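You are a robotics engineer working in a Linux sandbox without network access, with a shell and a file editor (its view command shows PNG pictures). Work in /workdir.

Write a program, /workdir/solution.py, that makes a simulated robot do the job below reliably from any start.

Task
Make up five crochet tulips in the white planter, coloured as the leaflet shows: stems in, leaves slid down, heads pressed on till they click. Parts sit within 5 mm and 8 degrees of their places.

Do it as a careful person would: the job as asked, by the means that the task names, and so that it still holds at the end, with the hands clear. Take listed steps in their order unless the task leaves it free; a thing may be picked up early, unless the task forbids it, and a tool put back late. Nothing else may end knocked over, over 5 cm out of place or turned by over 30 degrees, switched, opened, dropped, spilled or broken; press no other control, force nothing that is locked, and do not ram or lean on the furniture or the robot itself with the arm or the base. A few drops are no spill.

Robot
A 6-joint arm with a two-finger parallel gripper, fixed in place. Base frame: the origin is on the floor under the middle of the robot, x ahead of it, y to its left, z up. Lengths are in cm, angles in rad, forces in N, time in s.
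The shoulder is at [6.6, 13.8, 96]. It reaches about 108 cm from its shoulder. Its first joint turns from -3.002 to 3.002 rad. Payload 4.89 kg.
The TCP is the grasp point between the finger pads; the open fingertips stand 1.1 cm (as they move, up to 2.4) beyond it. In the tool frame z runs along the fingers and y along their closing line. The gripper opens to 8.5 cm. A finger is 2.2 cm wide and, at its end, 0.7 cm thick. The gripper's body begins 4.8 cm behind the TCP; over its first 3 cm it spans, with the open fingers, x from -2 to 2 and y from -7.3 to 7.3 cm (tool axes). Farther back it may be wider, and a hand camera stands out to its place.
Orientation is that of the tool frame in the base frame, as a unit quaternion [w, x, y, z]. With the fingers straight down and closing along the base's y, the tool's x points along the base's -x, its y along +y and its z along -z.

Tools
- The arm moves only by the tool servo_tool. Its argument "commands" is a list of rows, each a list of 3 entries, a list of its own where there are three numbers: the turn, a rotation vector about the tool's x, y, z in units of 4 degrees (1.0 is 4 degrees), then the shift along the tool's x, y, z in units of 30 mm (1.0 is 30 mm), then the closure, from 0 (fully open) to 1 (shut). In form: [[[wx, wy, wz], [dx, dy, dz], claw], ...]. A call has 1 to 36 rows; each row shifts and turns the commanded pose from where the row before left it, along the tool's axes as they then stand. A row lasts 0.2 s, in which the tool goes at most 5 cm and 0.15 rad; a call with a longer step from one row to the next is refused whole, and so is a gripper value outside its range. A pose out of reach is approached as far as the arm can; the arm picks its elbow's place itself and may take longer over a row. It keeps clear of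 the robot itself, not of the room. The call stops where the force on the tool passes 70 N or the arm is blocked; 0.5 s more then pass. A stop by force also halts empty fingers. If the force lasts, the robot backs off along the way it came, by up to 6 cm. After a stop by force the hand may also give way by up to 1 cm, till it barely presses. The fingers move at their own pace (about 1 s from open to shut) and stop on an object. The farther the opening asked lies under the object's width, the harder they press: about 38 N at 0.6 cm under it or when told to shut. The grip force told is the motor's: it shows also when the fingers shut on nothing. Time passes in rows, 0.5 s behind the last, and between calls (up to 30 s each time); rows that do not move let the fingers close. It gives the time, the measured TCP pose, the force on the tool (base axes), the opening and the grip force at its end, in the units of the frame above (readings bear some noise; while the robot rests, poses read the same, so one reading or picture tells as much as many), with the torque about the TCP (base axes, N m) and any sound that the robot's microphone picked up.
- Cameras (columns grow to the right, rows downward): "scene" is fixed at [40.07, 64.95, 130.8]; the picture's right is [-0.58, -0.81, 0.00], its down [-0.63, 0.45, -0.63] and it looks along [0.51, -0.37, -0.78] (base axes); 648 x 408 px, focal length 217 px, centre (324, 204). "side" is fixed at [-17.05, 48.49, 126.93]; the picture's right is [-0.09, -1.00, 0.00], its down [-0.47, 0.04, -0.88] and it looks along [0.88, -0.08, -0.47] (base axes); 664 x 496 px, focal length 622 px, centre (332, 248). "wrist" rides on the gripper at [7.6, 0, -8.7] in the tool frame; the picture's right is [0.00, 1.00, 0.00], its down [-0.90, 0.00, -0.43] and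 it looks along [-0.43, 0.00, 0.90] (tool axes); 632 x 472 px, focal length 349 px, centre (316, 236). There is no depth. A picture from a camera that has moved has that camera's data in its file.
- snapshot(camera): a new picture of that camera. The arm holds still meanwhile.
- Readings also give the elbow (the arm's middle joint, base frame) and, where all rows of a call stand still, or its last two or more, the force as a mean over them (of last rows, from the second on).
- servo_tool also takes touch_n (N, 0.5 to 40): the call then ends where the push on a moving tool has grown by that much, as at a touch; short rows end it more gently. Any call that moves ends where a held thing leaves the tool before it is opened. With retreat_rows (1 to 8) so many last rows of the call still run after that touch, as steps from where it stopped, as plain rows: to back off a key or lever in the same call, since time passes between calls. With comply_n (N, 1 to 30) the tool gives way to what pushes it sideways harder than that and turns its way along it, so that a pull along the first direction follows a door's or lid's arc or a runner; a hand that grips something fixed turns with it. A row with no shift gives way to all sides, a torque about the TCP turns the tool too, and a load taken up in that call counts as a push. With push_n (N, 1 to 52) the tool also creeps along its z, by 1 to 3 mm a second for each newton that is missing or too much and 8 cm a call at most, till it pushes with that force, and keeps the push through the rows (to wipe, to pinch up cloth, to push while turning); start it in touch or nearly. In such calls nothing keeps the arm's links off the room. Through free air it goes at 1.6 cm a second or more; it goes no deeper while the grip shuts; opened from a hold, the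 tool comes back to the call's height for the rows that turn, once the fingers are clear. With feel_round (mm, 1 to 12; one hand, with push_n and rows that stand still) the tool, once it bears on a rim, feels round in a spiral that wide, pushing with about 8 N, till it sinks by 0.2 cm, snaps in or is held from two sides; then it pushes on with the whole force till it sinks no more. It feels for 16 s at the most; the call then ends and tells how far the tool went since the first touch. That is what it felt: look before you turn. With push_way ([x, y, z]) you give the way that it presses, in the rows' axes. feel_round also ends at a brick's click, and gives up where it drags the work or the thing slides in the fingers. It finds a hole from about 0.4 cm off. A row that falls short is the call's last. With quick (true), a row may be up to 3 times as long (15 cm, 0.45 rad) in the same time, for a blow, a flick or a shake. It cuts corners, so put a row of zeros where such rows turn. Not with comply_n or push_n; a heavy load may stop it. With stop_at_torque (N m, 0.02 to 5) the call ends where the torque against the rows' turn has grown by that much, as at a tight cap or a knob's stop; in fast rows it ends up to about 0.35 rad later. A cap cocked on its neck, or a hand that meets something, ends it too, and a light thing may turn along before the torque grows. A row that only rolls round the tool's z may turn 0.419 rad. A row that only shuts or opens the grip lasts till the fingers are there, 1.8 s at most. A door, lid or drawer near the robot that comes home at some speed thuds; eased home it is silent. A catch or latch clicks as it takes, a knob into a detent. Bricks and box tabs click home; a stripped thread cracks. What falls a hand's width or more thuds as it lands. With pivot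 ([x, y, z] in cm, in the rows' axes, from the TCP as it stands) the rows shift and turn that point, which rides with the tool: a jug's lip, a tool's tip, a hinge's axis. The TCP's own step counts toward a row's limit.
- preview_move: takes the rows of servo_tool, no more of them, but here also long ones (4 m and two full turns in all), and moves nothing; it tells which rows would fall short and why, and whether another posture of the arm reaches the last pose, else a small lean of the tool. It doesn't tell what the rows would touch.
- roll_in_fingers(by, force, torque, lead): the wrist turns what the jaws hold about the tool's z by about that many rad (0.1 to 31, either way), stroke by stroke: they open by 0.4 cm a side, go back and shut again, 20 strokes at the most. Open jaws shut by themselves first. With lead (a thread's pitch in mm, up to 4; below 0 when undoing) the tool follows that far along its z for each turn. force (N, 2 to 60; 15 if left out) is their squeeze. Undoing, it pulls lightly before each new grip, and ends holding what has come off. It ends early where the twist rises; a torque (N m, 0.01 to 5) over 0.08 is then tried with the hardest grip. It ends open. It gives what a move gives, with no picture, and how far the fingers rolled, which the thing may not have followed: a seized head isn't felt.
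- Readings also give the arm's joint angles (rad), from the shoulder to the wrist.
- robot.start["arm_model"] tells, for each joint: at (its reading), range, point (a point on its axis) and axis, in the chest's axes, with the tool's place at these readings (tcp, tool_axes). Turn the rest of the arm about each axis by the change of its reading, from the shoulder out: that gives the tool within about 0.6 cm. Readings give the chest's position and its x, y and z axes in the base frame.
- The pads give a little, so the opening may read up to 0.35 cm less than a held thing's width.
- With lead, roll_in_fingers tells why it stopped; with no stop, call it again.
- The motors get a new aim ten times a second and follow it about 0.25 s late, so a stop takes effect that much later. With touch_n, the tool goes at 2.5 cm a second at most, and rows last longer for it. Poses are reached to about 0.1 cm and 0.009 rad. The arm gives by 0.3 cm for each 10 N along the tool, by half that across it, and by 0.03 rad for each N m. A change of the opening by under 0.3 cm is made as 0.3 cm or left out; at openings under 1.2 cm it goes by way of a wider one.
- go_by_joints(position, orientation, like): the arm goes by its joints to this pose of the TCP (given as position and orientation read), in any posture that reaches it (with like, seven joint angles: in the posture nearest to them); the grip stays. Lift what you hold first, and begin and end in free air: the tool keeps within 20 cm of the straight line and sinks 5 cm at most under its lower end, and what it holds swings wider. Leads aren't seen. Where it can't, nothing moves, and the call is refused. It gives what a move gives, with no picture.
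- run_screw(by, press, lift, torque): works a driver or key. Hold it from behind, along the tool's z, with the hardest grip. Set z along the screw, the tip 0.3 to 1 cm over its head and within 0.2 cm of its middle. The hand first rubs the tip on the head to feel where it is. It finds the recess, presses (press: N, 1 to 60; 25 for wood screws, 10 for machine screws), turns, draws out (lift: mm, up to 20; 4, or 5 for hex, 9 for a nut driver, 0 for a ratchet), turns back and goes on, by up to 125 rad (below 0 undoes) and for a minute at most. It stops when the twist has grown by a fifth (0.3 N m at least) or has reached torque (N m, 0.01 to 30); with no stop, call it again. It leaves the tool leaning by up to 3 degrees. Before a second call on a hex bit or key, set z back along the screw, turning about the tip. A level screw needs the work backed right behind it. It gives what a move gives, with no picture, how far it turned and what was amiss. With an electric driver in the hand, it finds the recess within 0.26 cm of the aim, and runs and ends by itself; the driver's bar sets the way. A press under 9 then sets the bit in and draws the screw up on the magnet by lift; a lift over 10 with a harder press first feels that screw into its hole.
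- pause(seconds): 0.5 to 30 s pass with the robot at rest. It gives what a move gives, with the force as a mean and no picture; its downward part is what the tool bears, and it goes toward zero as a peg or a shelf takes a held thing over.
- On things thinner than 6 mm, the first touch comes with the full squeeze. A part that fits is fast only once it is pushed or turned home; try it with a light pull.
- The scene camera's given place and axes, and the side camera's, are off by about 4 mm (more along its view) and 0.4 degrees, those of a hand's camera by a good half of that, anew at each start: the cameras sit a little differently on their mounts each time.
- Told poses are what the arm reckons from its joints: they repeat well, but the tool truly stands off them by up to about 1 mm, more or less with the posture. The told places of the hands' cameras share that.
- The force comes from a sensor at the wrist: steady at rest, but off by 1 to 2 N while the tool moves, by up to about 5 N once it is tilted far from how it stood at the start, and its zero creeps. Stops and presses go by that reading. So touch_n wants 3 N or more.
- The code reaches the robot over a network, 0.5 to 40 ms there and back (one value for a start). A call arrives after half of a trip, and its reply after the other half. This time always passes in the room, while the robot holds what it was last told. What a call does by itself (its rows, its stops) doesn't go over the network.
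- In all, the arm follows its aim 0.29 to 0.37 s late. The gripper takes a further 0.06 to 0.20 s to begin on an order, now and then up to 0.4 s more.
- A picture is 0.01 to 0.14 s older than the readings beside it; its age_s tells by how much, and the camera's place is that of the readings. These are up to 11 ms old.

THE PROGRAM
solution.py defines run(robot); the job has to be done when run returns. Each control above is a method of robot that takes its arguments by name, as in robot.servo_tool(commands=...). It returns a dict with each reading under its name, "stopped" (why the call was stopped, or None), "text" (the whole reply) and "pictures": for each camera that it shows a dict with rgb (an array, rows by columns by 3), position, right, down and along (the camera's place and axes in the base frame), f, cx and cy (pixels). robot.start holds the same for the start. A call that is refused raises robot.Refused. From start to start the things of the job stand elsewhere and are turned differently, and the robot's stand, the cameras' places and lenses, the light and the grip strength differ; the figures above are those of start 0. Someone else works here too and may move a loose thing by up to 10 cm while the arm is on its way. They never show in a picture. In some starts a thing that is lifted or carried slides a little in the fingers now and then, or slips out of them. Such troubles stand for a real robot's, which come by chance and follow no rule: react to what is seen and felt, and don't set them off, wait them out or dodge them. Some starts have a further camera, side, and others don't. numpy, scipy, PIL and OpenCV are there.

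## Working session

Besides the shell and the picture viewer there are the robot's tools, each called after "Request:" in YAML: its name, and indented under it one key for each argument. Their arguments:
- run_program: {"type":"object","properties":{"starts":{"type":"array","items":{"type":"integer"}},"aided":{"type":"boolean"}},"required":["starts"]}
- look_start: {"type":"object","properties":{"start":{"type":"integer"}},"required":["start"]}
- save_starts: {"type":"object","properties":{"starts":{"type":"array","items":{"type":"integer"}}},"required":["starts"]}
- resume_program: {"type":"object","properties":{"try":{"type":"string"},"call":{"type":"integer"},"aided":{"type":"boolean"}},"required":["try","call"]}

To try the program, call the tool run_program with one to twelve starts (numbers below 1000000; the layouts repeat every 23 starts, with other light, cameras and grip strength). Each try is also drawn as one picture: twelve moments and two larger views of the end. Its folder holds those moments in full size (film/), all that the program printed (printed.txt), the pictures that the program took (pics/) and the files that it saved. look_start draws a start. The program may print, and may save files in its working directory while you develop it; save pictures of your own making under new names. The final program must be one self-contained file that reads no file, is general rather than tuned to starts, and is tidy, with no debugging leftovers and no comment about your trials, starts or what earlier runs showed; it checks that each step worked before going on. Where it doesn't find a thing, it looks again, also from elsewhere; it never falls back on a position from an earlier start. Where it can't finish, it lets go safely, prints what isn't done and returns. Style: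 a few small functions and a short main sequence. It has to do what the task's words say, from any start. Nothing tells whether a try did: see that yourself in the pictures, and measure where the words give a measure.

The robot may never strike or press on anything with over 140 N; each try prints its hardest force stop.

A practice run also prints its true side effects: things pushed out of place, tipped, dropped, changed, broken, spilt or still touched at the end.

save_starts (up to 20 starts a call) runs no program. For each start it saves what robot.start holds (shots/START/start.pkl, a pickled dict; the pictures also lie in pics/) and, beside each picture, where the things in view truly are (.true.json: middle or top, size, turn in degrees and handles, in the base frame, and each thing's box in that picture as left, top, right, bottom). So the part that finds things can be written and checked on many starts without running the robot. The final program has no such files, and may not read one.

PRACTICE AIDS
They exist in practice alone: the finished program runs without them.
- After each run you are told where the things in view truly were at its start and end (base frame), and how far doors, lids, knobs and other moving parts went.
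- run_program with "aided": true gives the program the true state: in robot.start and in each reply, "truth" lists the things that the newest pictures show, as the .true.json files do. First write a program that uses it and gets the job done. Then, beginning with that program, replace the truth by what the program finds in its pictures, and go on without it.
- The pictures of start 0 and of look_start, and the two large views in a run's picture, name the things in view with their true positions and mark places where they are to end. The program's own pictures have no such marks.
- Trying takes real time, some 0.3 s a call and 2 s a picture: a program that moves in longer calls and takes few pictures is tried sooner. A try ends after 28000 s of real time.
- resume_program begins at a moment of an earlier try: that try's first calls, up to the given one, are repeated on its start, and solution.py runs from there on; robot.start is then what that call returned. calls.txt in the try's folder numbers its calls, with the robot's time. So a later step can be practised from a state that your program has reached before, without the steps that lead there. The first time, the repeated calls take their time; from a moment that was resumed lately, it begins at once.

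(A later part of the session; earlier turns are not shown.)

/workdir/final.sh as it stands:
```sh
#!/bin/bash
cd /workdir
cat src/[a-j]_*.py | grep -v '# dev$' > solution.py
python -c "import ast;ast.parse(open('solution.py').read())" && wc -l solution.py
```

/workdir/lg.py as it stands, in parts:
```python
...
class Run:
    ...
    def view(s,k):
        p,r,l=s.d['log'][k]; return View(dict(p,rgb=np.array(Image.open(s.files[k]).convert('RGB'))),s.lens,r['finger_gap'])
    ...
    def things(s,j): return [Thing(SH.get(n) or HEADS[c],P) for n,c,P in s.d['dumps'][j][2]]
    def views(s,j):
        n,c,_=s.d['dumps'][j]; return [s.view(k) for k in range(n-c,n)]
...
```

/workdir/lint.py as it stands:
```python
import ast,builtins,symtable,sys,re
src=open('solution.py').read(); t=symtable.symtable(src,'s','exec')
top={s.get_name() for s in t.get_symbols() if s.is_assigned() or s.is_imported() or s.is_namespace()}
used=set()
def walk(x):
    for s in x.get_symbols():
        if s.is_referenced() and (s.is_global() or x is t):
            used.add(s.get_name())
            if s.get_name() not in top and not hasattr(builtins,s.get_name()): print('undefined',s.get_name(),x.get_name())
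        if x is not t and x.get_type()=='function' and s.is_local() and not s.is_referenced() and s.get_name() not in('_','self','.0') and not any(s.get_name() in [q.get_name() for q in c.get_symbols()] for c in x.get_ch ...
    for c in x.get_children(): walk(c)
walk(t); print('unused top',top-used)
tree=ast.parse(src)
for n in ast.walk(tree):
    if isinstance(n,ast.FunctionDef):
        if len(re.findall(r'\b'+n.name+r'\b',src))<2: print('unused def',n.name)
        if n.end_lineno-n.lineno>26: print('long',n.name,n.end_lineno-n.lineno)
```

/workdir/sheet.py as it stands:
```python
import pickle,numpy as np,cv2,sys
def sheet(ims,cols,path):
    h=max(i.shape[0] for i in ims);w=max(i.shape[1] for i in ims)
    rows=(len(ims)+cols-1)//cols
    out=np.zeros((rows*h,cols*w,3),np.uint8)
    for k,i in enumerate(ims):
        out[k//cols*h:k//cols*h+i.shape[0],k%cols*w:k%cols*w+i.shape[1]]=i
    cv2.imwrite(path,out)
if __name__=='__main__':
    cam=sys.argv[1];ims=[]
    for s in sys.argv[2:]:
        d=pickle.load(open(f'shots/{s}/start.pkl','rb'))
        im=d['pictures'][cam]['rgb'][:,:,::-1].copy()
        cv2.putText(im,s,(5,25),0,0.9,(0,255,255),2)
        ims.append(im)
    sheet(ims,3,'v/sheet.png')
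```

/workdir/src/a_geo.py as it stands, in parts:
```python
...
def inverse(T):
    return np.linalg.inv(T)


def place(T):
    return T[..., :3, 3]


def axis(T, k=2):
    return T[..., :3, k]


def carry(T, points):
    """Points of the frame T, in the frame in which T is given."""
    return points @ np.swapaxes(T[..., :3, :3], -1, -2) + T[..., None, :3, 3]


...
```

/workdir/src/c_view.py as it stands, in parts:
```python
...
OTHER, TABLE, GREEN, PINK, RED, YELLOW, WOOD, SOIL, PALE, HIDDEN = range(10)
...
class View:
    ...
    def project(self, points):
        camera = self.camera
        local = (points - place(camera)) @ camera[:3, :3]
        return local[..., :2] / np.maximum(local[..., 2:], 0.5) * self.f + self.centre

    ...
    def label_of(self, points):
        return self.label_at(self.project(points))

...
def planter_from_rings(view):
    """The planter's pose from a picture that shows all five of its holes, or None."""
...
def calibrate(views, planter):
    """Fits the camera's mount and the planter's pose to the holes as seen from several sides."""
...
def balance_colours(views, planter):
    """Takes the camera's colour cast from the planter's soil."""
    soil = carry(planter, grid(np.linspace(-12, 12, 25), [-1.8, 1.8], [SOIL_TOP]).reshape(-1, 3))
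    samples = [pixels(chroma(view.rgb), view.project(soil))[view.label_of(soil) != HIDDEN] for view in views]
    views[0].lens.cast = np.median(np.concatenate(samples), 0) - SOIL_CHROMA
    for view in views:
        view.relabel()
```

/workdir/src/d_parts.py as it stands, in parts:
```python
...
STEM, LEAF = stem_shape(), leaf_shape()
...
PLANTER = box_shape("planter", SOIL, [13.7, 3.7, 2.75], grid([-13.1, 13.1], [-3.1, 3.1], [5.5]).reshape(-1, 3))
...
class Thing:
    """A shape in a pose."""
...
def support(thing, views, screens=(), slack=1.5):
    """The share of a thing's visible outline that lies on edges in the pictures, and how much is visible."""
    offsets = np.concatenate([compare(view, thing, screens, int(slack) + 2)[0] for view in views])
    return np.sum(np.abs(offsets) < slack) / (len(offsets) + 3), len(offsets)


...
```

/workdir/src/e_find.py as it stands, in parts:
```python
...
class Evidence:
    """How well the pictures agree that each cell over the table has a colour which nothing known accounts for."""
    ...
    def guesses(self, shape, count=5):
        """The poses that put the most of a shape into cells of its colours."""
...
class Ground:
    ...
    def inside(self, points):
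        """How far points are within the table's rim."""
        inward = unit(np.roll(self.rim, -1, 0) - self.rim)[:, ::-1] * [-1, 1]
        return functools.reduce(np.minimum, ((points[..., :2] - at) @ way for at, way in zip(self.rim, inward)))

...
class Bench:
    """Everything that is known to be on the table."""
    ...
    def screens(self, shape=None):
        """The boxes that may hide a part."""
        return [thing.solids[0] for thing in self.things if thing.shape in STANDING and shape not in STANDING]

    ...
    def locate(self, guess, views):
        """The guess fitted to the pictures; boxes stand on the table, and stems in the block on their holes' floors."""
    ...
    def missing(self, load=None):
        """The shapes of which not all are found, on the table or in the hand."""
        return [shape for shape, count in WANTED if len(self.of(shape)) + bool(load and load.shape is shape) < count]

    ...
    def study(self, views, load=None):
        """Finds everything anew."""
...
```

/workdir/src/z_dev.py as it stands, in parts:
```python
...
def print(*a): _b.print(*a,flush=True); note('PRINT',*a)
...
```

Request:
run_program:
  starts: [215,212,18,24,1171]

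```text
start 215: the program ran to its end; ended at 56 s after 27 calls; force stops 0; side effects: none; picture: runs/047_start215/film.png
truly, at the start (base frame, cm): white planter middle [59.7, -64.0, 76.7], turned -93.0 degrees; tulip stem middle [50.8, -35.9, 81.5], turned -180.0 degrees; leaf pair middle [42.0, -66.0, 79.5], turned 3.0 degrees; tulip stem middle [50.8, -41.1, 81.5], turned -180.0 degrees; leaf pair middle [44.6, -70.9, 79.5], turned 3.0 degrees; tulip stem middle [56.0, -35.9, 81.5], turned -180.0 degrees; leaf pair middle [49.0, -76.9, 78.1], turned -4.0 degrees; tulip stem middle [56.0, -41.1, 81.5], turned 180.0 degrees; leaf pair middle [45.2, -81.2, 79.5], turned 3.0 degrees; tulip stem middle [61.2, -38.5, 81.5], turned -180.0 degrees; leaf pair middle [40.4, -89.6, 78.1], turned 48.0 degrees; pink tulip head middle [48.1, -29.4, 75.8], turned 73.0 degrees; yellow tulip head middle [48.2, -53.7, 75.8], turned -104.0 degrees; red tulip head middle [41.5, -26.7, 75.8], turned -98.0 degrees; yellow tulip head middle [50.9, -46.9, 75.8], turned -95.0 degrees; pink tulip head middle [38.1, -43.9, 77.2], turned 78.0 degrees
truly, at the end (base frame, cm): white planter middle [59.7, -64.0, 76.7], turned -93.0 degrees; tulip stem middle [50.8, -35.9, 81.5], turned -180.0 degrees; leaf pair middle [42.0, -66.0, 79.5], turned 3.0 degrees; tulip stem middle [50.8, -41.1, 81.5], turned -180.0 degrees; leaf pair middle [44.6, -70.9, 79.5], turned 3.0 degrees; tulip stem middle [56.0, -35.9, 81.5], turned -180.0 degrees; leaf pair middle [49.0, -76.9, 78.1], turned -4.0 degrees; tulip stem middle [56.0, -41.1, 81.5], turned 180.0 degrees; leaf pair middle [45.2, -81.2, 79.5], turned 3.0 degrees; tulip stem middle [61.2, -38.5, 81.5],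 turned -180.0 degrees; leaf pair middle [40.4, -89.6, 78.1], turned 48.0 degrees; pink tulip head middle [48.1, -29.4, 75.8], turned 73.0 degrees; yellow tulip head middle [48.2, -53.7, 75.8], turned -104.0 degrees; red tulip head middle [41.5, -26.7, 75.8], turned -98.0 degrees; yellow tulip head middle [50.9, -46.9, 75.8], turned -95.0 degrees; pink tulip head middle [38.1, -43.9, 77.2], turned 78.0 degrees
FOUND [ 59.64 -64.01  79.22] 19 pics 12

start 212: the program ran to its end; ended at 69 s after 30 calls; force stops 0; side effects: none; picture: runs/047_start212/film.png
truly, at the start (base frame, cm): white planter middle [63.9, -70.2, 76.7], turned -66.0 degrees; tulip stem middle [59.4, -46.5, 81.5], turned -176.0 degrees; leaf pair middle [47.6, -75.0, 79.5], turned -8.0 degrees; tulip stem middle [59.8, -51.6, 81.5], turned -176.0 degrees; leaf pair middle [40.3, -78.5, 76.0], turned 171.0 degrees; tulip stem middle [64.6, -46.1, 81.5], turned -176.0 degrees; leaf pair middle [47.0, -88.2, 79.5], turned -9.0 degrees; tulip stem middle [65.0, -51.3, 81.5], turned -176.0 degrees; leaf pair middle [42.1, -97.0, 79.5], turned -28.0 degrees; tulip stem middle [70.0, -48.3, 81.5], turned -176.0 degrees; leaf pair middle [58.2, -91.9, 78.1], turned 120.0 degrees; pink tulip head middle [57.1, -35.1, 75.8], turned -171.0 degrees; yellow tulip head middle [48.3, -32.8, 75.8], turned 126.0 degrees; red tulip head middle [43.1, -33.8, 75.8], turned 17.0 degrees; yellow tulip head middle [42.9, -51.1, 75.8], turned -134.0 degrees; pink tulip head middle [42.8, -59.5, 75.8], turned -34.0 degrees
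truly, at the end (base frame, cm): white planter middle [63.9, -70.2, 76.7], turned -66.0 degrees; tulip stem middle [59.4, -46.5, 81.5], turned -176.0 degrees; leaf pair middle [47.6, -75.0, 79.5], turned -8.0 degrees; tulip stem middle [59.8, -51.6, 81.5], turned -176.0 degrees; leaf pair middle [40.3, -78.5, 76.0], turned 171.0 degrees; tulip stem middle [64.6, -46.1, 81.5], turned -176.0 degrees; leaf pair middle [47.0, -88.2, 79.5], turned -9.0 degrees; tulip stem middle [65.0, -51.3, 81.5], turned -176.0 degrees; leaf pair middle [42.1, -97.0, 79.5], turned -28.0 degrees; tulip stem middle [70.0, -48.3, 81.5], turned -176.0 degrees; leaf pair middle [58.2, -91.9, 78.1], turned 120.0 degrees; pink tulip head middle [57.1, -35.1, 75.8], turned -171.0 degrees; yellow tulip head middle [48.3, -32.8, 75.8], turned 126.0 degrees; red tulip head middle [43.1, -33.8, 75.8], turned 17.0 degrees; yellow tulip head middle [42.9, -51.1, 75.8], turned -134.0 degrees; pink tulip head middle [42.8, -59.5, 75.8], turned -34.0 degrees
FOUND [ 63.97 -70.11  79.13] 18 pics 13

start 18: the program ran to its end; ended at 52 s after 26 calls; force stops 0; side effects: none; picture: runs/047_start18/film.png
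truly, at the start (base frame, cm): white planter middle [64.5, -60.5, 76.7], turned -90.0 degrees; tulip stem middle [61.4, -36.3, 81.5], turned 178.0 degrees; leaf pair middle [44.5, -63.3, 78.1], turned 65.0 degrees; tulip stem middle [61.2, -41.5, 81.5], turned 178.0 degrees; leaf pair middle [63.0, -80.8, 78.1], turned -162.0 degrees; tulip stem middle [66.6, -36.6, 81.5], turned 178.0 degrees; leaf pair middle [59.9, -77.9, 76.1], turned 81.0 degrees; tulip stem middle [66.3, -41.8, 81.5], turned 178.0 degrees; leaf pair middle [70.6, -59.7, 78.1], turned 90.0 degrees; tulip stem middle [71.7, -39.4, 81.5], turned 178.0 degrees; leaf pair middle [48.1, -80.7, 78.1], turned 30.0 degrees; pink tulip head middle [63.6, -26.9, 75.8], turned 165.0 degrees; yellow tulip head middle [52.5, -54.6, 77.8], turned 180.0 degrees; red tulip head middle [56.8, -41.7, 75.8], turned 10.0 degrees; yellow tulip head middle [54.5, -28.2, 75.8], turned 109.0 degrees; pink tulip head middle [46.5, -49.2, 75.8], turned 59.0 degrees
truly, at the end (base frame, cm): white planter middle [64.5, -60.5, 76.7], turned -90.0 degrees; tulip stem middle [61.4, -36.3, 81.5], turned 178.0 degrees; leaf pair middle [44.5, -63.3, 78.1], turned 65.0 degrees; tulip stem middle [61.2, -41.5, 81.5], turned 178.0 degrees; leaf pair middle [63.0, -80.8, 78.1], turned -162.0 degrees; tulip stem middle [66.6, -36.6, 81.5], turned 178.0 degrees; leaf pair middle [59.9, -77.9, 76.1], turned 81.0 degrees; tulip stem middle [66.3, -41.8, 81.5], turned 178.0 degrees; leaf pair middle [70.6, -59.7, 78.1], turned 90.0 degrees; tulip stem middle [71.7, -39.4, 81.5], turned 178.0 degrees; leaf pair middle [48.1, -80.7, 78.1], turned 30.0 degrees; pink tulip head middle [63.6, -26.9, 75.8], turned 165.0 degrees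; yellow tulip head middle [52.5, -54.6, 77.8], turned 180.0 degrees; red tulip head middle [56.8, -41.7, 75.8], turned 10.0 degrees; yellow tulip head middle [54.5, -28.2, 75.8], turned 109.0 degrees; pink tulip head middle [46.5, -49.2, 75.8], turned 59.0 degrees
FOUND [ 64.47 -60.52  79.21] 19 pics 12

start 24: the program ran to its end; ended at 54 s after 26 calls; force stops 0; side effects: none; picture: runs/047_start24/film.png
truly, at the start (base frame, cm): white planter middle [69.5, -60.5, 76.7], turned -90.0 degrees; tulip stem middle [65.6, -32.8, 81.5], turned 177.0 degrees; leaf pair middle [55.4, -62.2, 79.5], turned 2.0 degrees; tulip stem middle [65.3, -38.0, 81.5], turned 177.0 degrees; leaf pair middle [61.9, -71.0, 76.1], turned -51.0 degrees; tulip stem middle [70.8, -33.1, 81.5], turned 177.0 degrees; leaf pair middle [57.8, -84.1, 79.5], turned -74.0 degrees; tulip stem middle [70.5, -38.3, 81.5], turned 177.0 degrees; leaf pair middle [51.0, -83.3, 78.1], turned 140.0 degrees; tulip stem middle [75.8, -36.0, 81.5], turned 177.0 degrees; leaf pair middle [67.3, -83.4, 78.1], turned 56.0 degrees; pink tulip head middle [53.3, -26.8, 75.8], turned 163.0 degrees; yellow tulip head middle [62.6, -25.2, 75.8], turned 115.0 degrees; red tulip head middle [77.3, -58.1, 75.8], turned 7.0 degrees; yellow tulip head middle [56.6, -47.1, 77.2], turned 154.0 degrees; pink tulip head middle [51.4, -35.5, 75.8], turned 126.0 degrees
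truly, at the end (base frame, cm): white planter middle [69.5, -60.5, 76.7], turned -90.0 degrees; tulip stem middle [65.6, -32.8, 81.5], turned 177.0 degrees; leaf pair middle [55.4, -62.2, 79.5], turned 2.0 degrees; tulip stem middle [65.3, -38.0, 81.5], turned 177.0 degrees; leaf pair middle [61.9, -71.0, 76.1], turned -51.0 degrees; tulip stem middle [70.8, -33.1, 81.5], turned 177.0 degrees; leaf pair middle [57.8, -84.1, 79.5], turned -74.0 degrees; tulip stem middle [70.5, -38.3, 81.5], turned 177.0 degrees; leaf pair middle [51.0, -83.3, 78.1], turned 140.0 degrees; tulip stem middle [75.8, -36.0, 81.5], turned 177.0 degrees; leaf pair middle [67.3, -83.4, 78.1], turned 56.0 degrees; pink tulip head middle [53.3, -26.8, 75.8], turned 163.0 degrees; yellow tulip head middle [62.6, -25.2, 75.8], turned 115.0 degrees; red tulip head middle [77.3, -58.1, 75.8], turned 7.0 degrees; yellow tulip head middle [56.6, -47.1, 77.2], turned 154.0 degrees; pink tulip head middle [51.4, -35.5, 75.8], turned 126.0 degrees
FOUND [ 69.41 -60.55  79.12] 19 pics 12

start 1171: the program ran to its end; ended at 54 s after 22 calls; force stops 0; side effects: none; picture: runs/047_start1171/film.png
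truly, at the start (base frame, cm): white planter middle [22.8, -71.3, 76.7], turned -134.0 degrees; tulip stem middle [39.0, -54.3, 81.5], turned 144.0 degrees; leaf pair middle [35.3, -73.6, 78.1], turned 31.0 degrees; tulip stem middle [35.9, -58.5, 81.5], turned 144.0 degrees; leaf pair middle [23.4, -84.6, 78.1], turned -134.0 degrees; tulip stem middle [43.2, -57.4, 81.5], turned 144.0 degrees; leaf pair middle [7.8, -85.9, 78.1], turned 44.0 degrees; tulip stem middle [40.1, -61.6, 81.5], turned 144.0 degrees; leaf pair middle [-0.3, -74.4, 78.1], turned -6.0 degrees; tulip stem middle [45.9, -62.5, 81.5], turned 144.0 degrees; leaf pair middle [-8.5, -80.8, 78.1], turned 73.0 degrees; pink tulip head middle [14.9, -58.9, 75.8], turned -175.0 degrees; yellow tulip head middle [32.5, -81.6, 75.8], turned -83.0 degrees; red tulip head middle [47.1, -49.1, 75.8], turned -116.0 degrees; yellow tulip head middle [43.0, -44.0, 75.8], turned 94.0 degrees; pink tulip head middle [27.5, -43.7, 75.8], turned -77.0 degrees
truly, at the end (base frame, cm): white planter middle [22.8, -71.3, 76.7], turned -134.0 degrees; tulip stem middle [39.0, -54.3, 81.5], turned 144.0 degrees; leaf pair middle [35.3, -73.6, 78.1], turned 31.0 degrees; tulip stem middle [35.9, -58.5, 81.5], turned 144.0 degrees; leaf pair middle [23.4, -84.6, 78.1], turned -134.0 degrees; tulip stem middle [43.2, -57.4, 81.5], turned 144.0 degrees; leaf pair middle [7.8, -85.9, 78.1], turned 44.0 degrees; tulip stem middle [40.1, -61.6, 81.5], turned 144.0 degrees; leaf pair middle [-0.3, -74.4, 78.1], turned -6.0 degrees; tulip stem middle [45.9, -62.5, 81.5], turned 144.0 degrees; leaf pair middle [-8.5, -80.8, 78.1], turned 73.0 degrees; pink tulip head middle [14.9, -58.9, 75.8], turned -175.0 degrees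; yellow tulip head middle [32.5, -81.6, 75.8], turned -83.0 degrees; red tulip head middle [47.1, -49.1, 75.8], turned -116.0 degrees; yellow tulip head middle [43.0, -44.0, 75.8], turned 94.0 degrees; pink tulip head middle [27.5, -43.7, 75.8], turned -77.0 degrees
FOUND [ 22.74 -71.34  79.24] 19 pics 10
```

```bash
cd /workdir && export OMP_NUM_THREADS=1 OPENBLAS_NUM_THREADS=1; cat runs/047_start212/notes.txt; cat lg.py; python - <<'E'
from lg import *
R=Run('047_start212')
for t in R.things(0): print(t.shape.name,t.shape.colour,np.round(t.middle,1))
V=R.views(0)
from PIL import Image
S=Image.new('RGB',(4*400,3*300))
for k,v in enumerate(V): S.paste(Image.fromarray(v.rgb).resize((400,300)),(k%4*400,k//4*300))
S.save('v/sheet.png')
E
```

```text
STUDY pic 13 18 things; weakest [0.79 0.85 0.88]
PRINT FOUND [ 63.97 -70.11  79.13] 18 pics 13
from dev import *
from PIL import Image
SH={'block':BLOCK,'rack':RACK,'planter':PLANTER,'stem':STEM,'leaf':LEAF}
class Run:
    def __init__(s,name):
        s.dir=sorted(glob.glob(f'/workdir/runs/*{name}'))[-1]; s.d=pickle.load(open(s.dir+'/log.pkl','rb')); s.lens=Lens(); s.lens.mount=s.d['mount']; s.lens.cast=s.d['cast']
        s.files=sorted(glob.glob(s.dir+'/pics/*wrist.png'),key=lambda f:int(f.split('/')[-1].split('_')[0])); s.files=s.files[len(s.files)-len(s.d['log']):]
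    def view(s,k):
        p,r,l=s.d['log'][k]; return View(dict(p,rgb=np.array(Image.open(s.files[k]).convert('RGB'))),s.lens,r['finger_gap'])
    def load(s,k):
        l=s.d['log'][k][2]; return l and Thing(SH.get(l[0]) or HEADS[l[1]],l[2])
    def things(s,j): return [Thing(SH.get(n) or HEADS[c],P) for n,c,P in s.d['dumps'][j][2]]
    def views(s,j):
        n,c,_=s.d['dumps'][j]; return [s.view(k) for k in range(n-c,n)]
    def at(s,t): return int(np.argmin([abs(r['clock']-t) for _,r,_ in s.d['log']]))Traceback (most recent call last):
  File "<stdin>", line 3, in <module>
  File "/workdir/lg.py", line 12, in things
    def things(s,j): return [Thing(SH.get(n) or HEADS[c],P) for n,c,P in s.d['dumps'][j][2]]
                                                                         ~~~~~~~~~~~~^^^
IndexError: list index out of range
```

View /workdir/v/sheet.png

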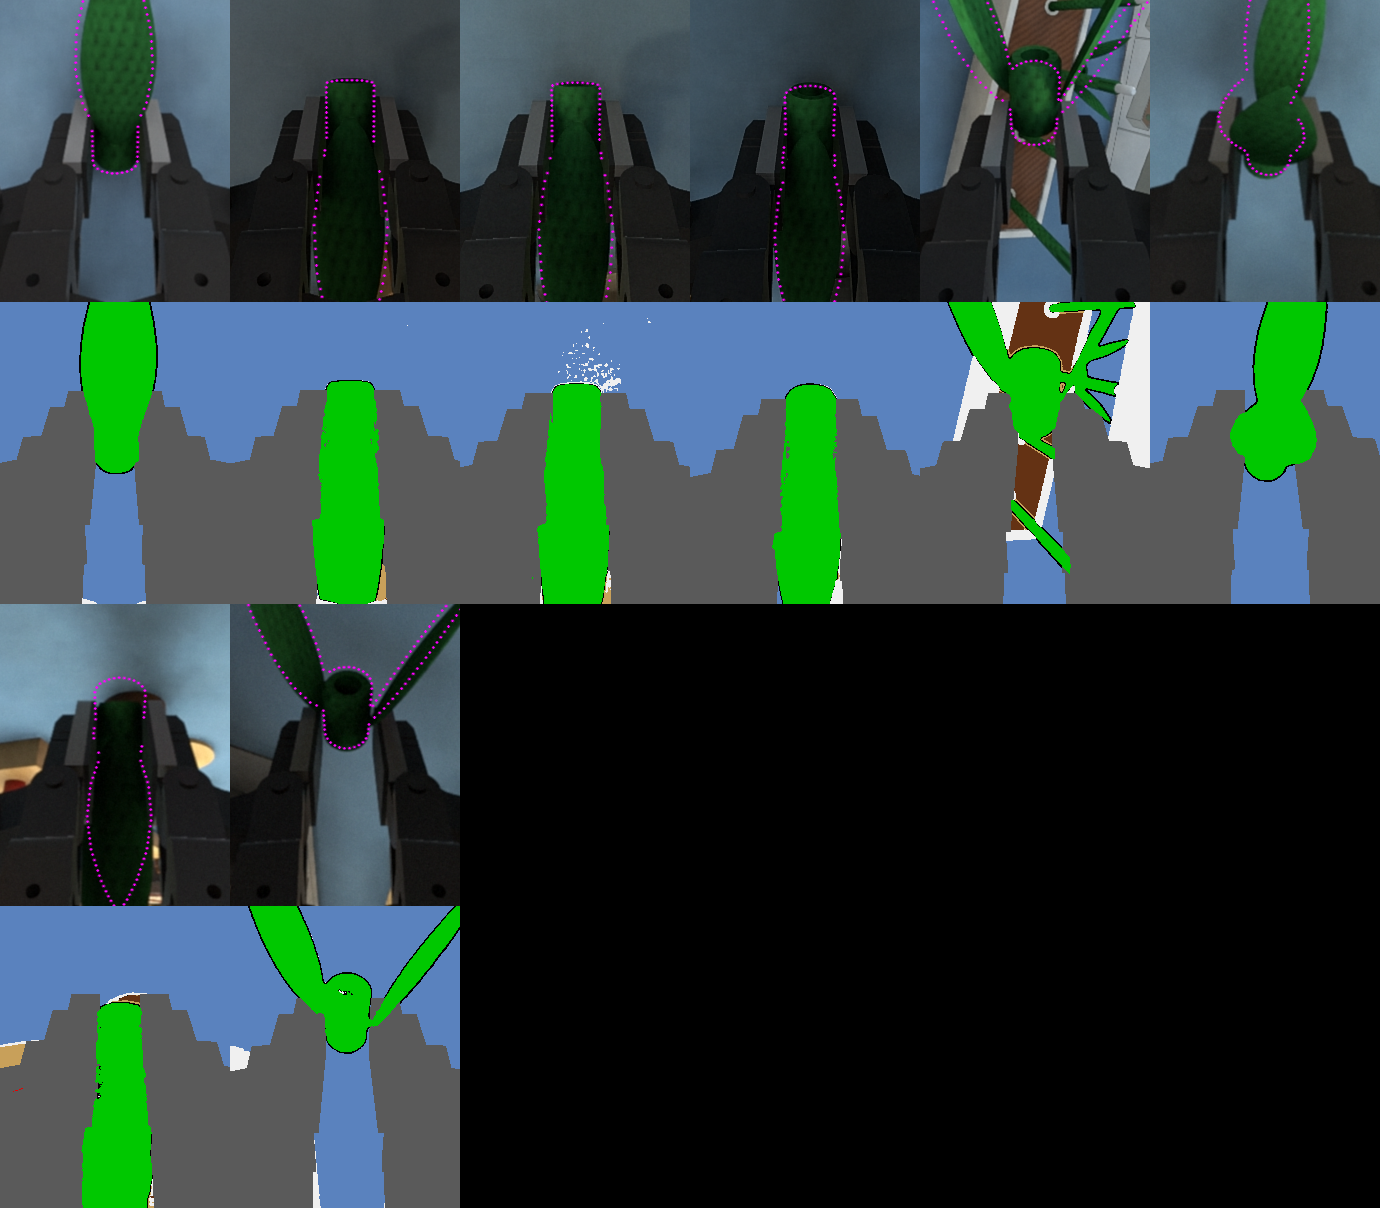

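```bash
cd /workdir && export OMP_NUM_THREADS=1 OPENBLAS_NUM_THREADS=1; cat > t38.py <<'E'
from lg import *
import dev
R=Run('047_start212'); n=len(R.d['log'])
R.lens.mount=np.eye(4); R.lens.cast=np.zeros(2)
P=planter_from_rings(R.view(1)); V=[R.view(k) for k in range(2,n)]
P=calibrate(V,P); balance_colours(V,P); print(R.lens.cast,place(P))
dev.note=lambda *a:None
b=Bench(Thing(PLANTER,P)); b.study(V)
print([s.name for s in b.missing()])
for t in b.things: print(t.shape.name,t.shape.colour,np.round(t.middle,1),round(getattr(t,'share',0),2))
pal=np.array([[0,0,0],[90,130,190],[0,200,0],[255,100,200],[255,0,0],[255,255,0],[200,160,90],[100,50,20],[240,240,240],[90,90,90]],np.uint8)
S=Image.new('RGB',(4*380,4*284))
for k,j in enumerate((0,2,3,4,5,6,7,10)):
    v=V[j]; S.paste(Image.fromarray(v.rgb).resize((380,284)),(k%4*380,k//4*568)); S.paste(Image.fromarray(pal[v.labels]).resize((380,284)),(k%4*380,k//4*568+284))
S.save('v/sheet.png')
E
python t38.py
```

```text
[ 0.04 -0.08] [ 63.98 -70.13  73.83]
['leaf']
planter 7 [ 64.  -70.1  79.1] 0.97
block 6 [ 64.9 -49.1  76.6] 0.58
rack 6 [ 48.1 -48.6  75. ] 0.89
rack 6 [ 46.3 -85.3  75. ] 0.77
head 4 [ 43.2 -33.8  75.8] 0.88
head 5 [ 42.9 -51.1  75.8] 0.96
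head 5 [ 48.3 -32.8  75.8] 0.88
head 3 [ 42.9 -59.5  75.7] 0.88
head 3 [ 57.1 -35.   75.7] 0.92
leaf 2 [ 47.7 -75.   76.7] 0.88
leaf 2 [ 58.3 -91.8  75.3] 0.95
leaf 2 [ 43.  -79.   75.1] 0.92
leaf 2 [ 47.1 -88.1  76.7] 0.95
stem 2 [ 59.8 -51.6  82.2] 0.9
stem 2 [ 64.7 -46.1  82.2] 0.92
stem 2 [ 59.5 -46.4  82.2] 0.93
stem 2 [ 70.  -48.3  82.2] 0.79
stem 2 [ 65.  -51.2  82.2] 0.85
```

View /workdir/v/sheet.png

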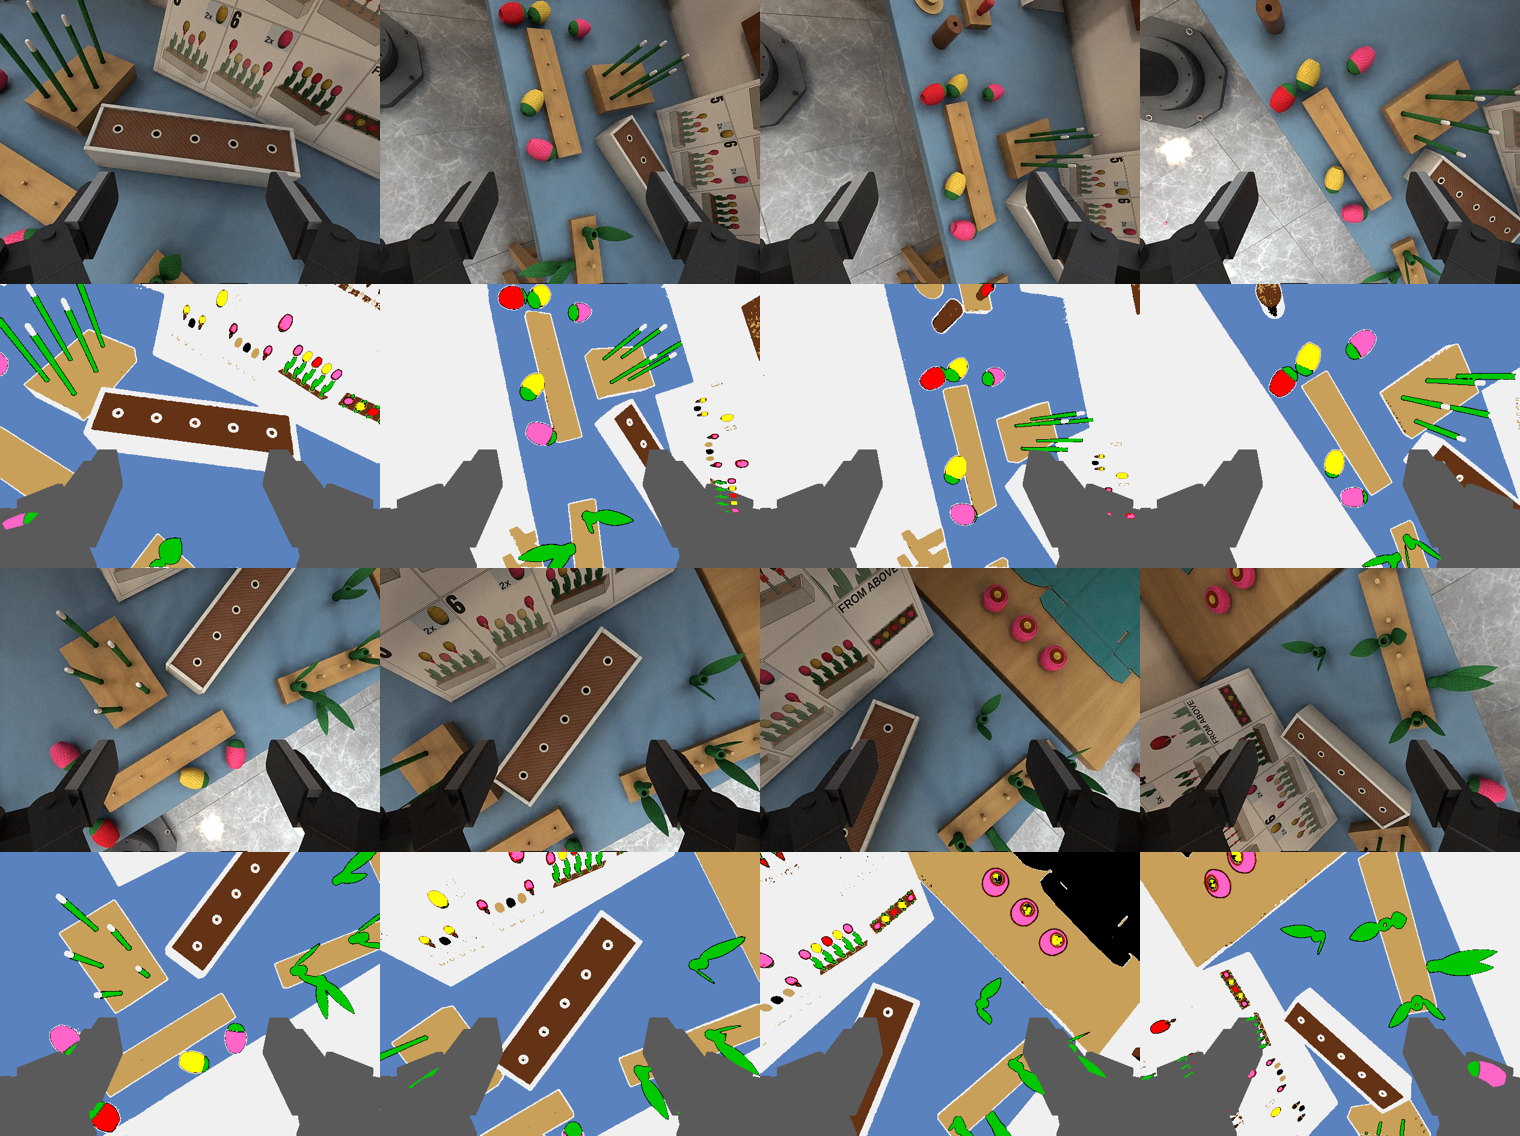

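```bash
cd /workdir && export OMP_NUM_THREADS=1 OPENBLAS_NUM_THREADS=1; cat >> t38.py <<'E'
from PIL import ImageDraw
p=np.array([[42.1,-97.0,79.5]]); print('local',carry(inverse(P),p),'inside',b.ground.inside(p))
S=Image.new('RGB',(3*500,2*374)); k=0
for j,v in enumerate(V):
    uv=v.project(p)[0]; print(j,uv.round(),v.label_of(p))
    if -40<uv[0]<670 and -40<uv[1]<510 and k<6:
        im=Image.fromarray(v.rgb); ImageDraw.Draw(im).ellipse([*(uv-45),*(uv+45)],outline=(255,0,0)); S.paste(im.resize((500,374)),(k%3*500,k//3*374)); k+=1
S.save('v/sheet.png')
E=Evidence(V,b.planter,b.things,b.ground); print(E.share[GREEN][np.linalg.norm(E.cells-p,axis=-1)<5].max())
for g in E.guesses(LEAF):
    t=b.locate(g,V); print(g.middle,t.middle,axis(t.pose),support(t,V,b.screens()))
E
python t38.py | tail -20
```

```text
stem 2 [ 70.  -48.3  82.2] 0.79
stem 2 [ 65.  -51.2  82.2] 0.85
local [[ 15.8  -30.83   5.67]] inside [-3.31]
0 [666. 997.] [9]
1 [ 461. -126.] [9]
2 [374. 692.] [9]
3 [433. 732.] [9]
4 [486. 572.] [9]
5 [707. 139.] [9]
6 [692. 313.] [9]
7 [531. 329.] [9]
8 [514. 396.] [9]
9 [388. 226.] [2]
10 [414. -29.] [9]
0.6666667
[ 42.36 -97.5   77.63] [ 42.16 -96.93  76.65] [ 0. -0.  1.] (np.float64(0.7727272727272727), 63)
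[ 77.84 -82.8   82.03] [ 78.97 -83.03  80.46] [-0.3   0.85  0.43] (np.float64(0.16666666666666666), 273)
[ 78.06 -78.34  82.43] [ 79.12 -78.67  81.11] [-0.51 -0.79  0.35] (np.float64(0.1453287197231834), 286)
[ 40.09 -96.32  79.63] [ 40.33 -96.34  77.39] [ 0.43 -0.11  0.9 ] (np.float64(0.14457831325301204), 80)
[ 39.4  -95.74  79.63] [ 40.55 -96.09  82.21] [ 0.44 -0.51 -0.74] (np.float64(0.2875), 77)
```

View /workdir/v/sheet.png

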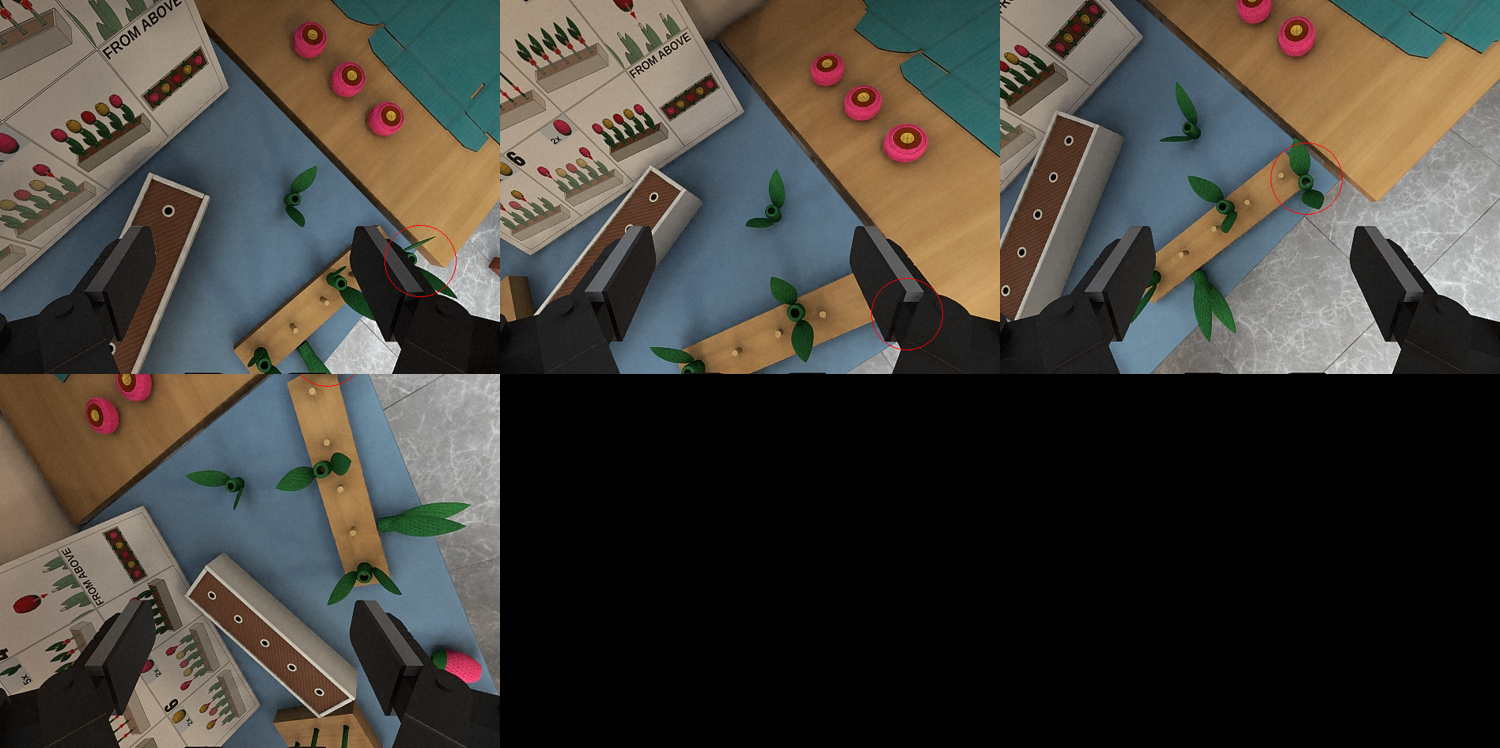

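```bash
cd /workdir && ./final.sh && awk 'length>120' solution.py; python lint.py | grep -v "unused local"; grep -n "note(\|keep(\|dump(\|# dev\|open(\|pickle\|truth" solution.py; grep -n "#" solution.py | cut -c1-130; cp solution.py final_v5.py; rm -rf src_bak5; cp -r src src_bak5; sed -n '/the main sequence/,$p' solution.py
```

```text
1938 solution.py
unused top {'_', 'head_shape', 'run'}
unused def __getitem__
long way 32
26:# ---------------------------------------------------------------- frames (4 x 4 matrices)
110:# ---------------------------------------------------------------- the arm and the hand
249:# ---------------------------------------------------------------- pictures
430:# ---------------------------------------------------------------- the things and their outlines
619:# ---------------------------------------------------------------- finding the things
899:# ---------------------------------------------------------------- grips and ways
906:    pose: np.ndarray  # of the tool on the part
907:    gap: float  # the opening to come with
908:    width: float  # the opening once it is held
910:    settled: np.ndarray = None  # the tool's pose on the part once the fingers have shut, if they turn it
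911:    wider: float = 0.35  # how much wider the hold may turn out
912:    sink: float = 0.0  # how far the fingertips feel on down for the table
1169:# ---------------------------------------------------------------- moving and looking
1339:# ---------------------------------------------------------------- taking and placing
1342:# How deep a part goes in, how deep it has to be to count as caught, and the spacing of the search for its mouth.
1607:# ---------------------------------------------------------------- the job
1842:# ---------------------------------------------------------------- the main sequence
# ---------------------------------------------------------------- the main sequence

PATIENCE = 8
FAULTS = (Trouble, ValueError, IndexError, cv2.error)


def first_look(hand, start):
    """Finds the planter, learns the hand camera from it, and finds all the rest."""
    bench = Bench(Thing(PLANTER, find_planter(hand, start)))
    hand.planner.level = bench.level
    views = survey(hand, bench)
    bench.planter.pose = calibrate(views, bench.planter.pose)
    hand.planner.level = bench.level
    balance_colours(views, bench.planter.pose)
    bench.study(views)
    return bench


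def set_up(hand, start):
    """Readies the arm and gives the bench as it is found in up to three tries, or else None."""
    for _ in range(3):
        try:
            hand.swing_forward()
            hand.unfold()
            return first_look(hand, start)
        except FAULTS as trouble:
            print("Looking again:", trouble)
    return None


def take_stock(hand, bench):
    """Looks the table over, and again from other sides while something is missing."""
    views = []
    for aside in (0, 5, -5):
        fresh = survey(hand, bench, aside)
        views += fresh
        if hand.load:
            refit_load(hand, fresh[::3])
        for chosen in (fresh, views)[:1 + bool(aside)]:
            bench.study(chosen, hand.load)
            if not bench.missing(hand.load):
                return


def back_off(hand, bench):
    """Takes the hand out of a tight place or an awkward posture, the freest way."""
    start, solids, planner = hand.pose, bench.solids(), hand.planner
    if planner.clearance(start[None], hand.balls, solids)[0] < 1.5:
        inward = unit((planner.arm.shoulder - place(start)) * [1, 1, 0])
        ways = (6 * Z,) if hand.load else (-6 * axis(start), 6 * Z)
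        ends = [shift(way + pull * inward) @ start for way in ways for pull in (0, 2, 5, -4)]
        lines = [blend(start, end, np.linspace(0.2, 1, 5)) for end in ends]
        rooms = [planner.clearance(line, hand.balls, solids, 0.6) @ [1, 1, 1, 1, 3] for line in lines]
        hand.slide(ends[np.argmax(rooms)], 0.8, touch_n=10)


def work(job):
    """Does the job. After any trouble, and at the end, it looks the whole table over."""
    sure = not job.bench.missing()
    while job.setbacks < PATIENCE:
        try:
            if not sure:
                back_off(job.hand, job.bench)
                take_stock(job.hand, job.bench)
                if not job.open_seats():
                    return
            job.advance()
        except FAULTS as trouble:
            print("Looking again:", trouble)
        sure, job.setbacks = False, job.setbacks + 1


def give_up(job):
    """Puts down what the hand still holds, and takes the hand up and away."""
    hand, bench = job.hand, job.bench
    for _ in range(3):
        with contextlib.suppress(*FAULTS):
            back_off(hand, bench)
            if hand.load:
                take_stock(hand, bench)
                job.carry_on([])
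    with contextlib.suppress(*FAULTS):
        hand.look_at(bench.planter.middle, carry(bench.planter.pose, np.array([SURVEY[0][0]]))[0], bench.solids())


def run(robot):
    hand = Hand(robot)
    bench = set_up(hand, robot.start)
    if not bench:
        print("Nothing is done: the planter and its parts were not found")
        return
    job = Job(hand, bench)
    work(job)
    undone = [seat for seat in job.seats if not seat.done]
    if undone:
        give_up(job)
        print("Not done:", ", ".join(f"the {seat.shape.name} of tulip {seat.hole + 1}" for seat in undone))
```

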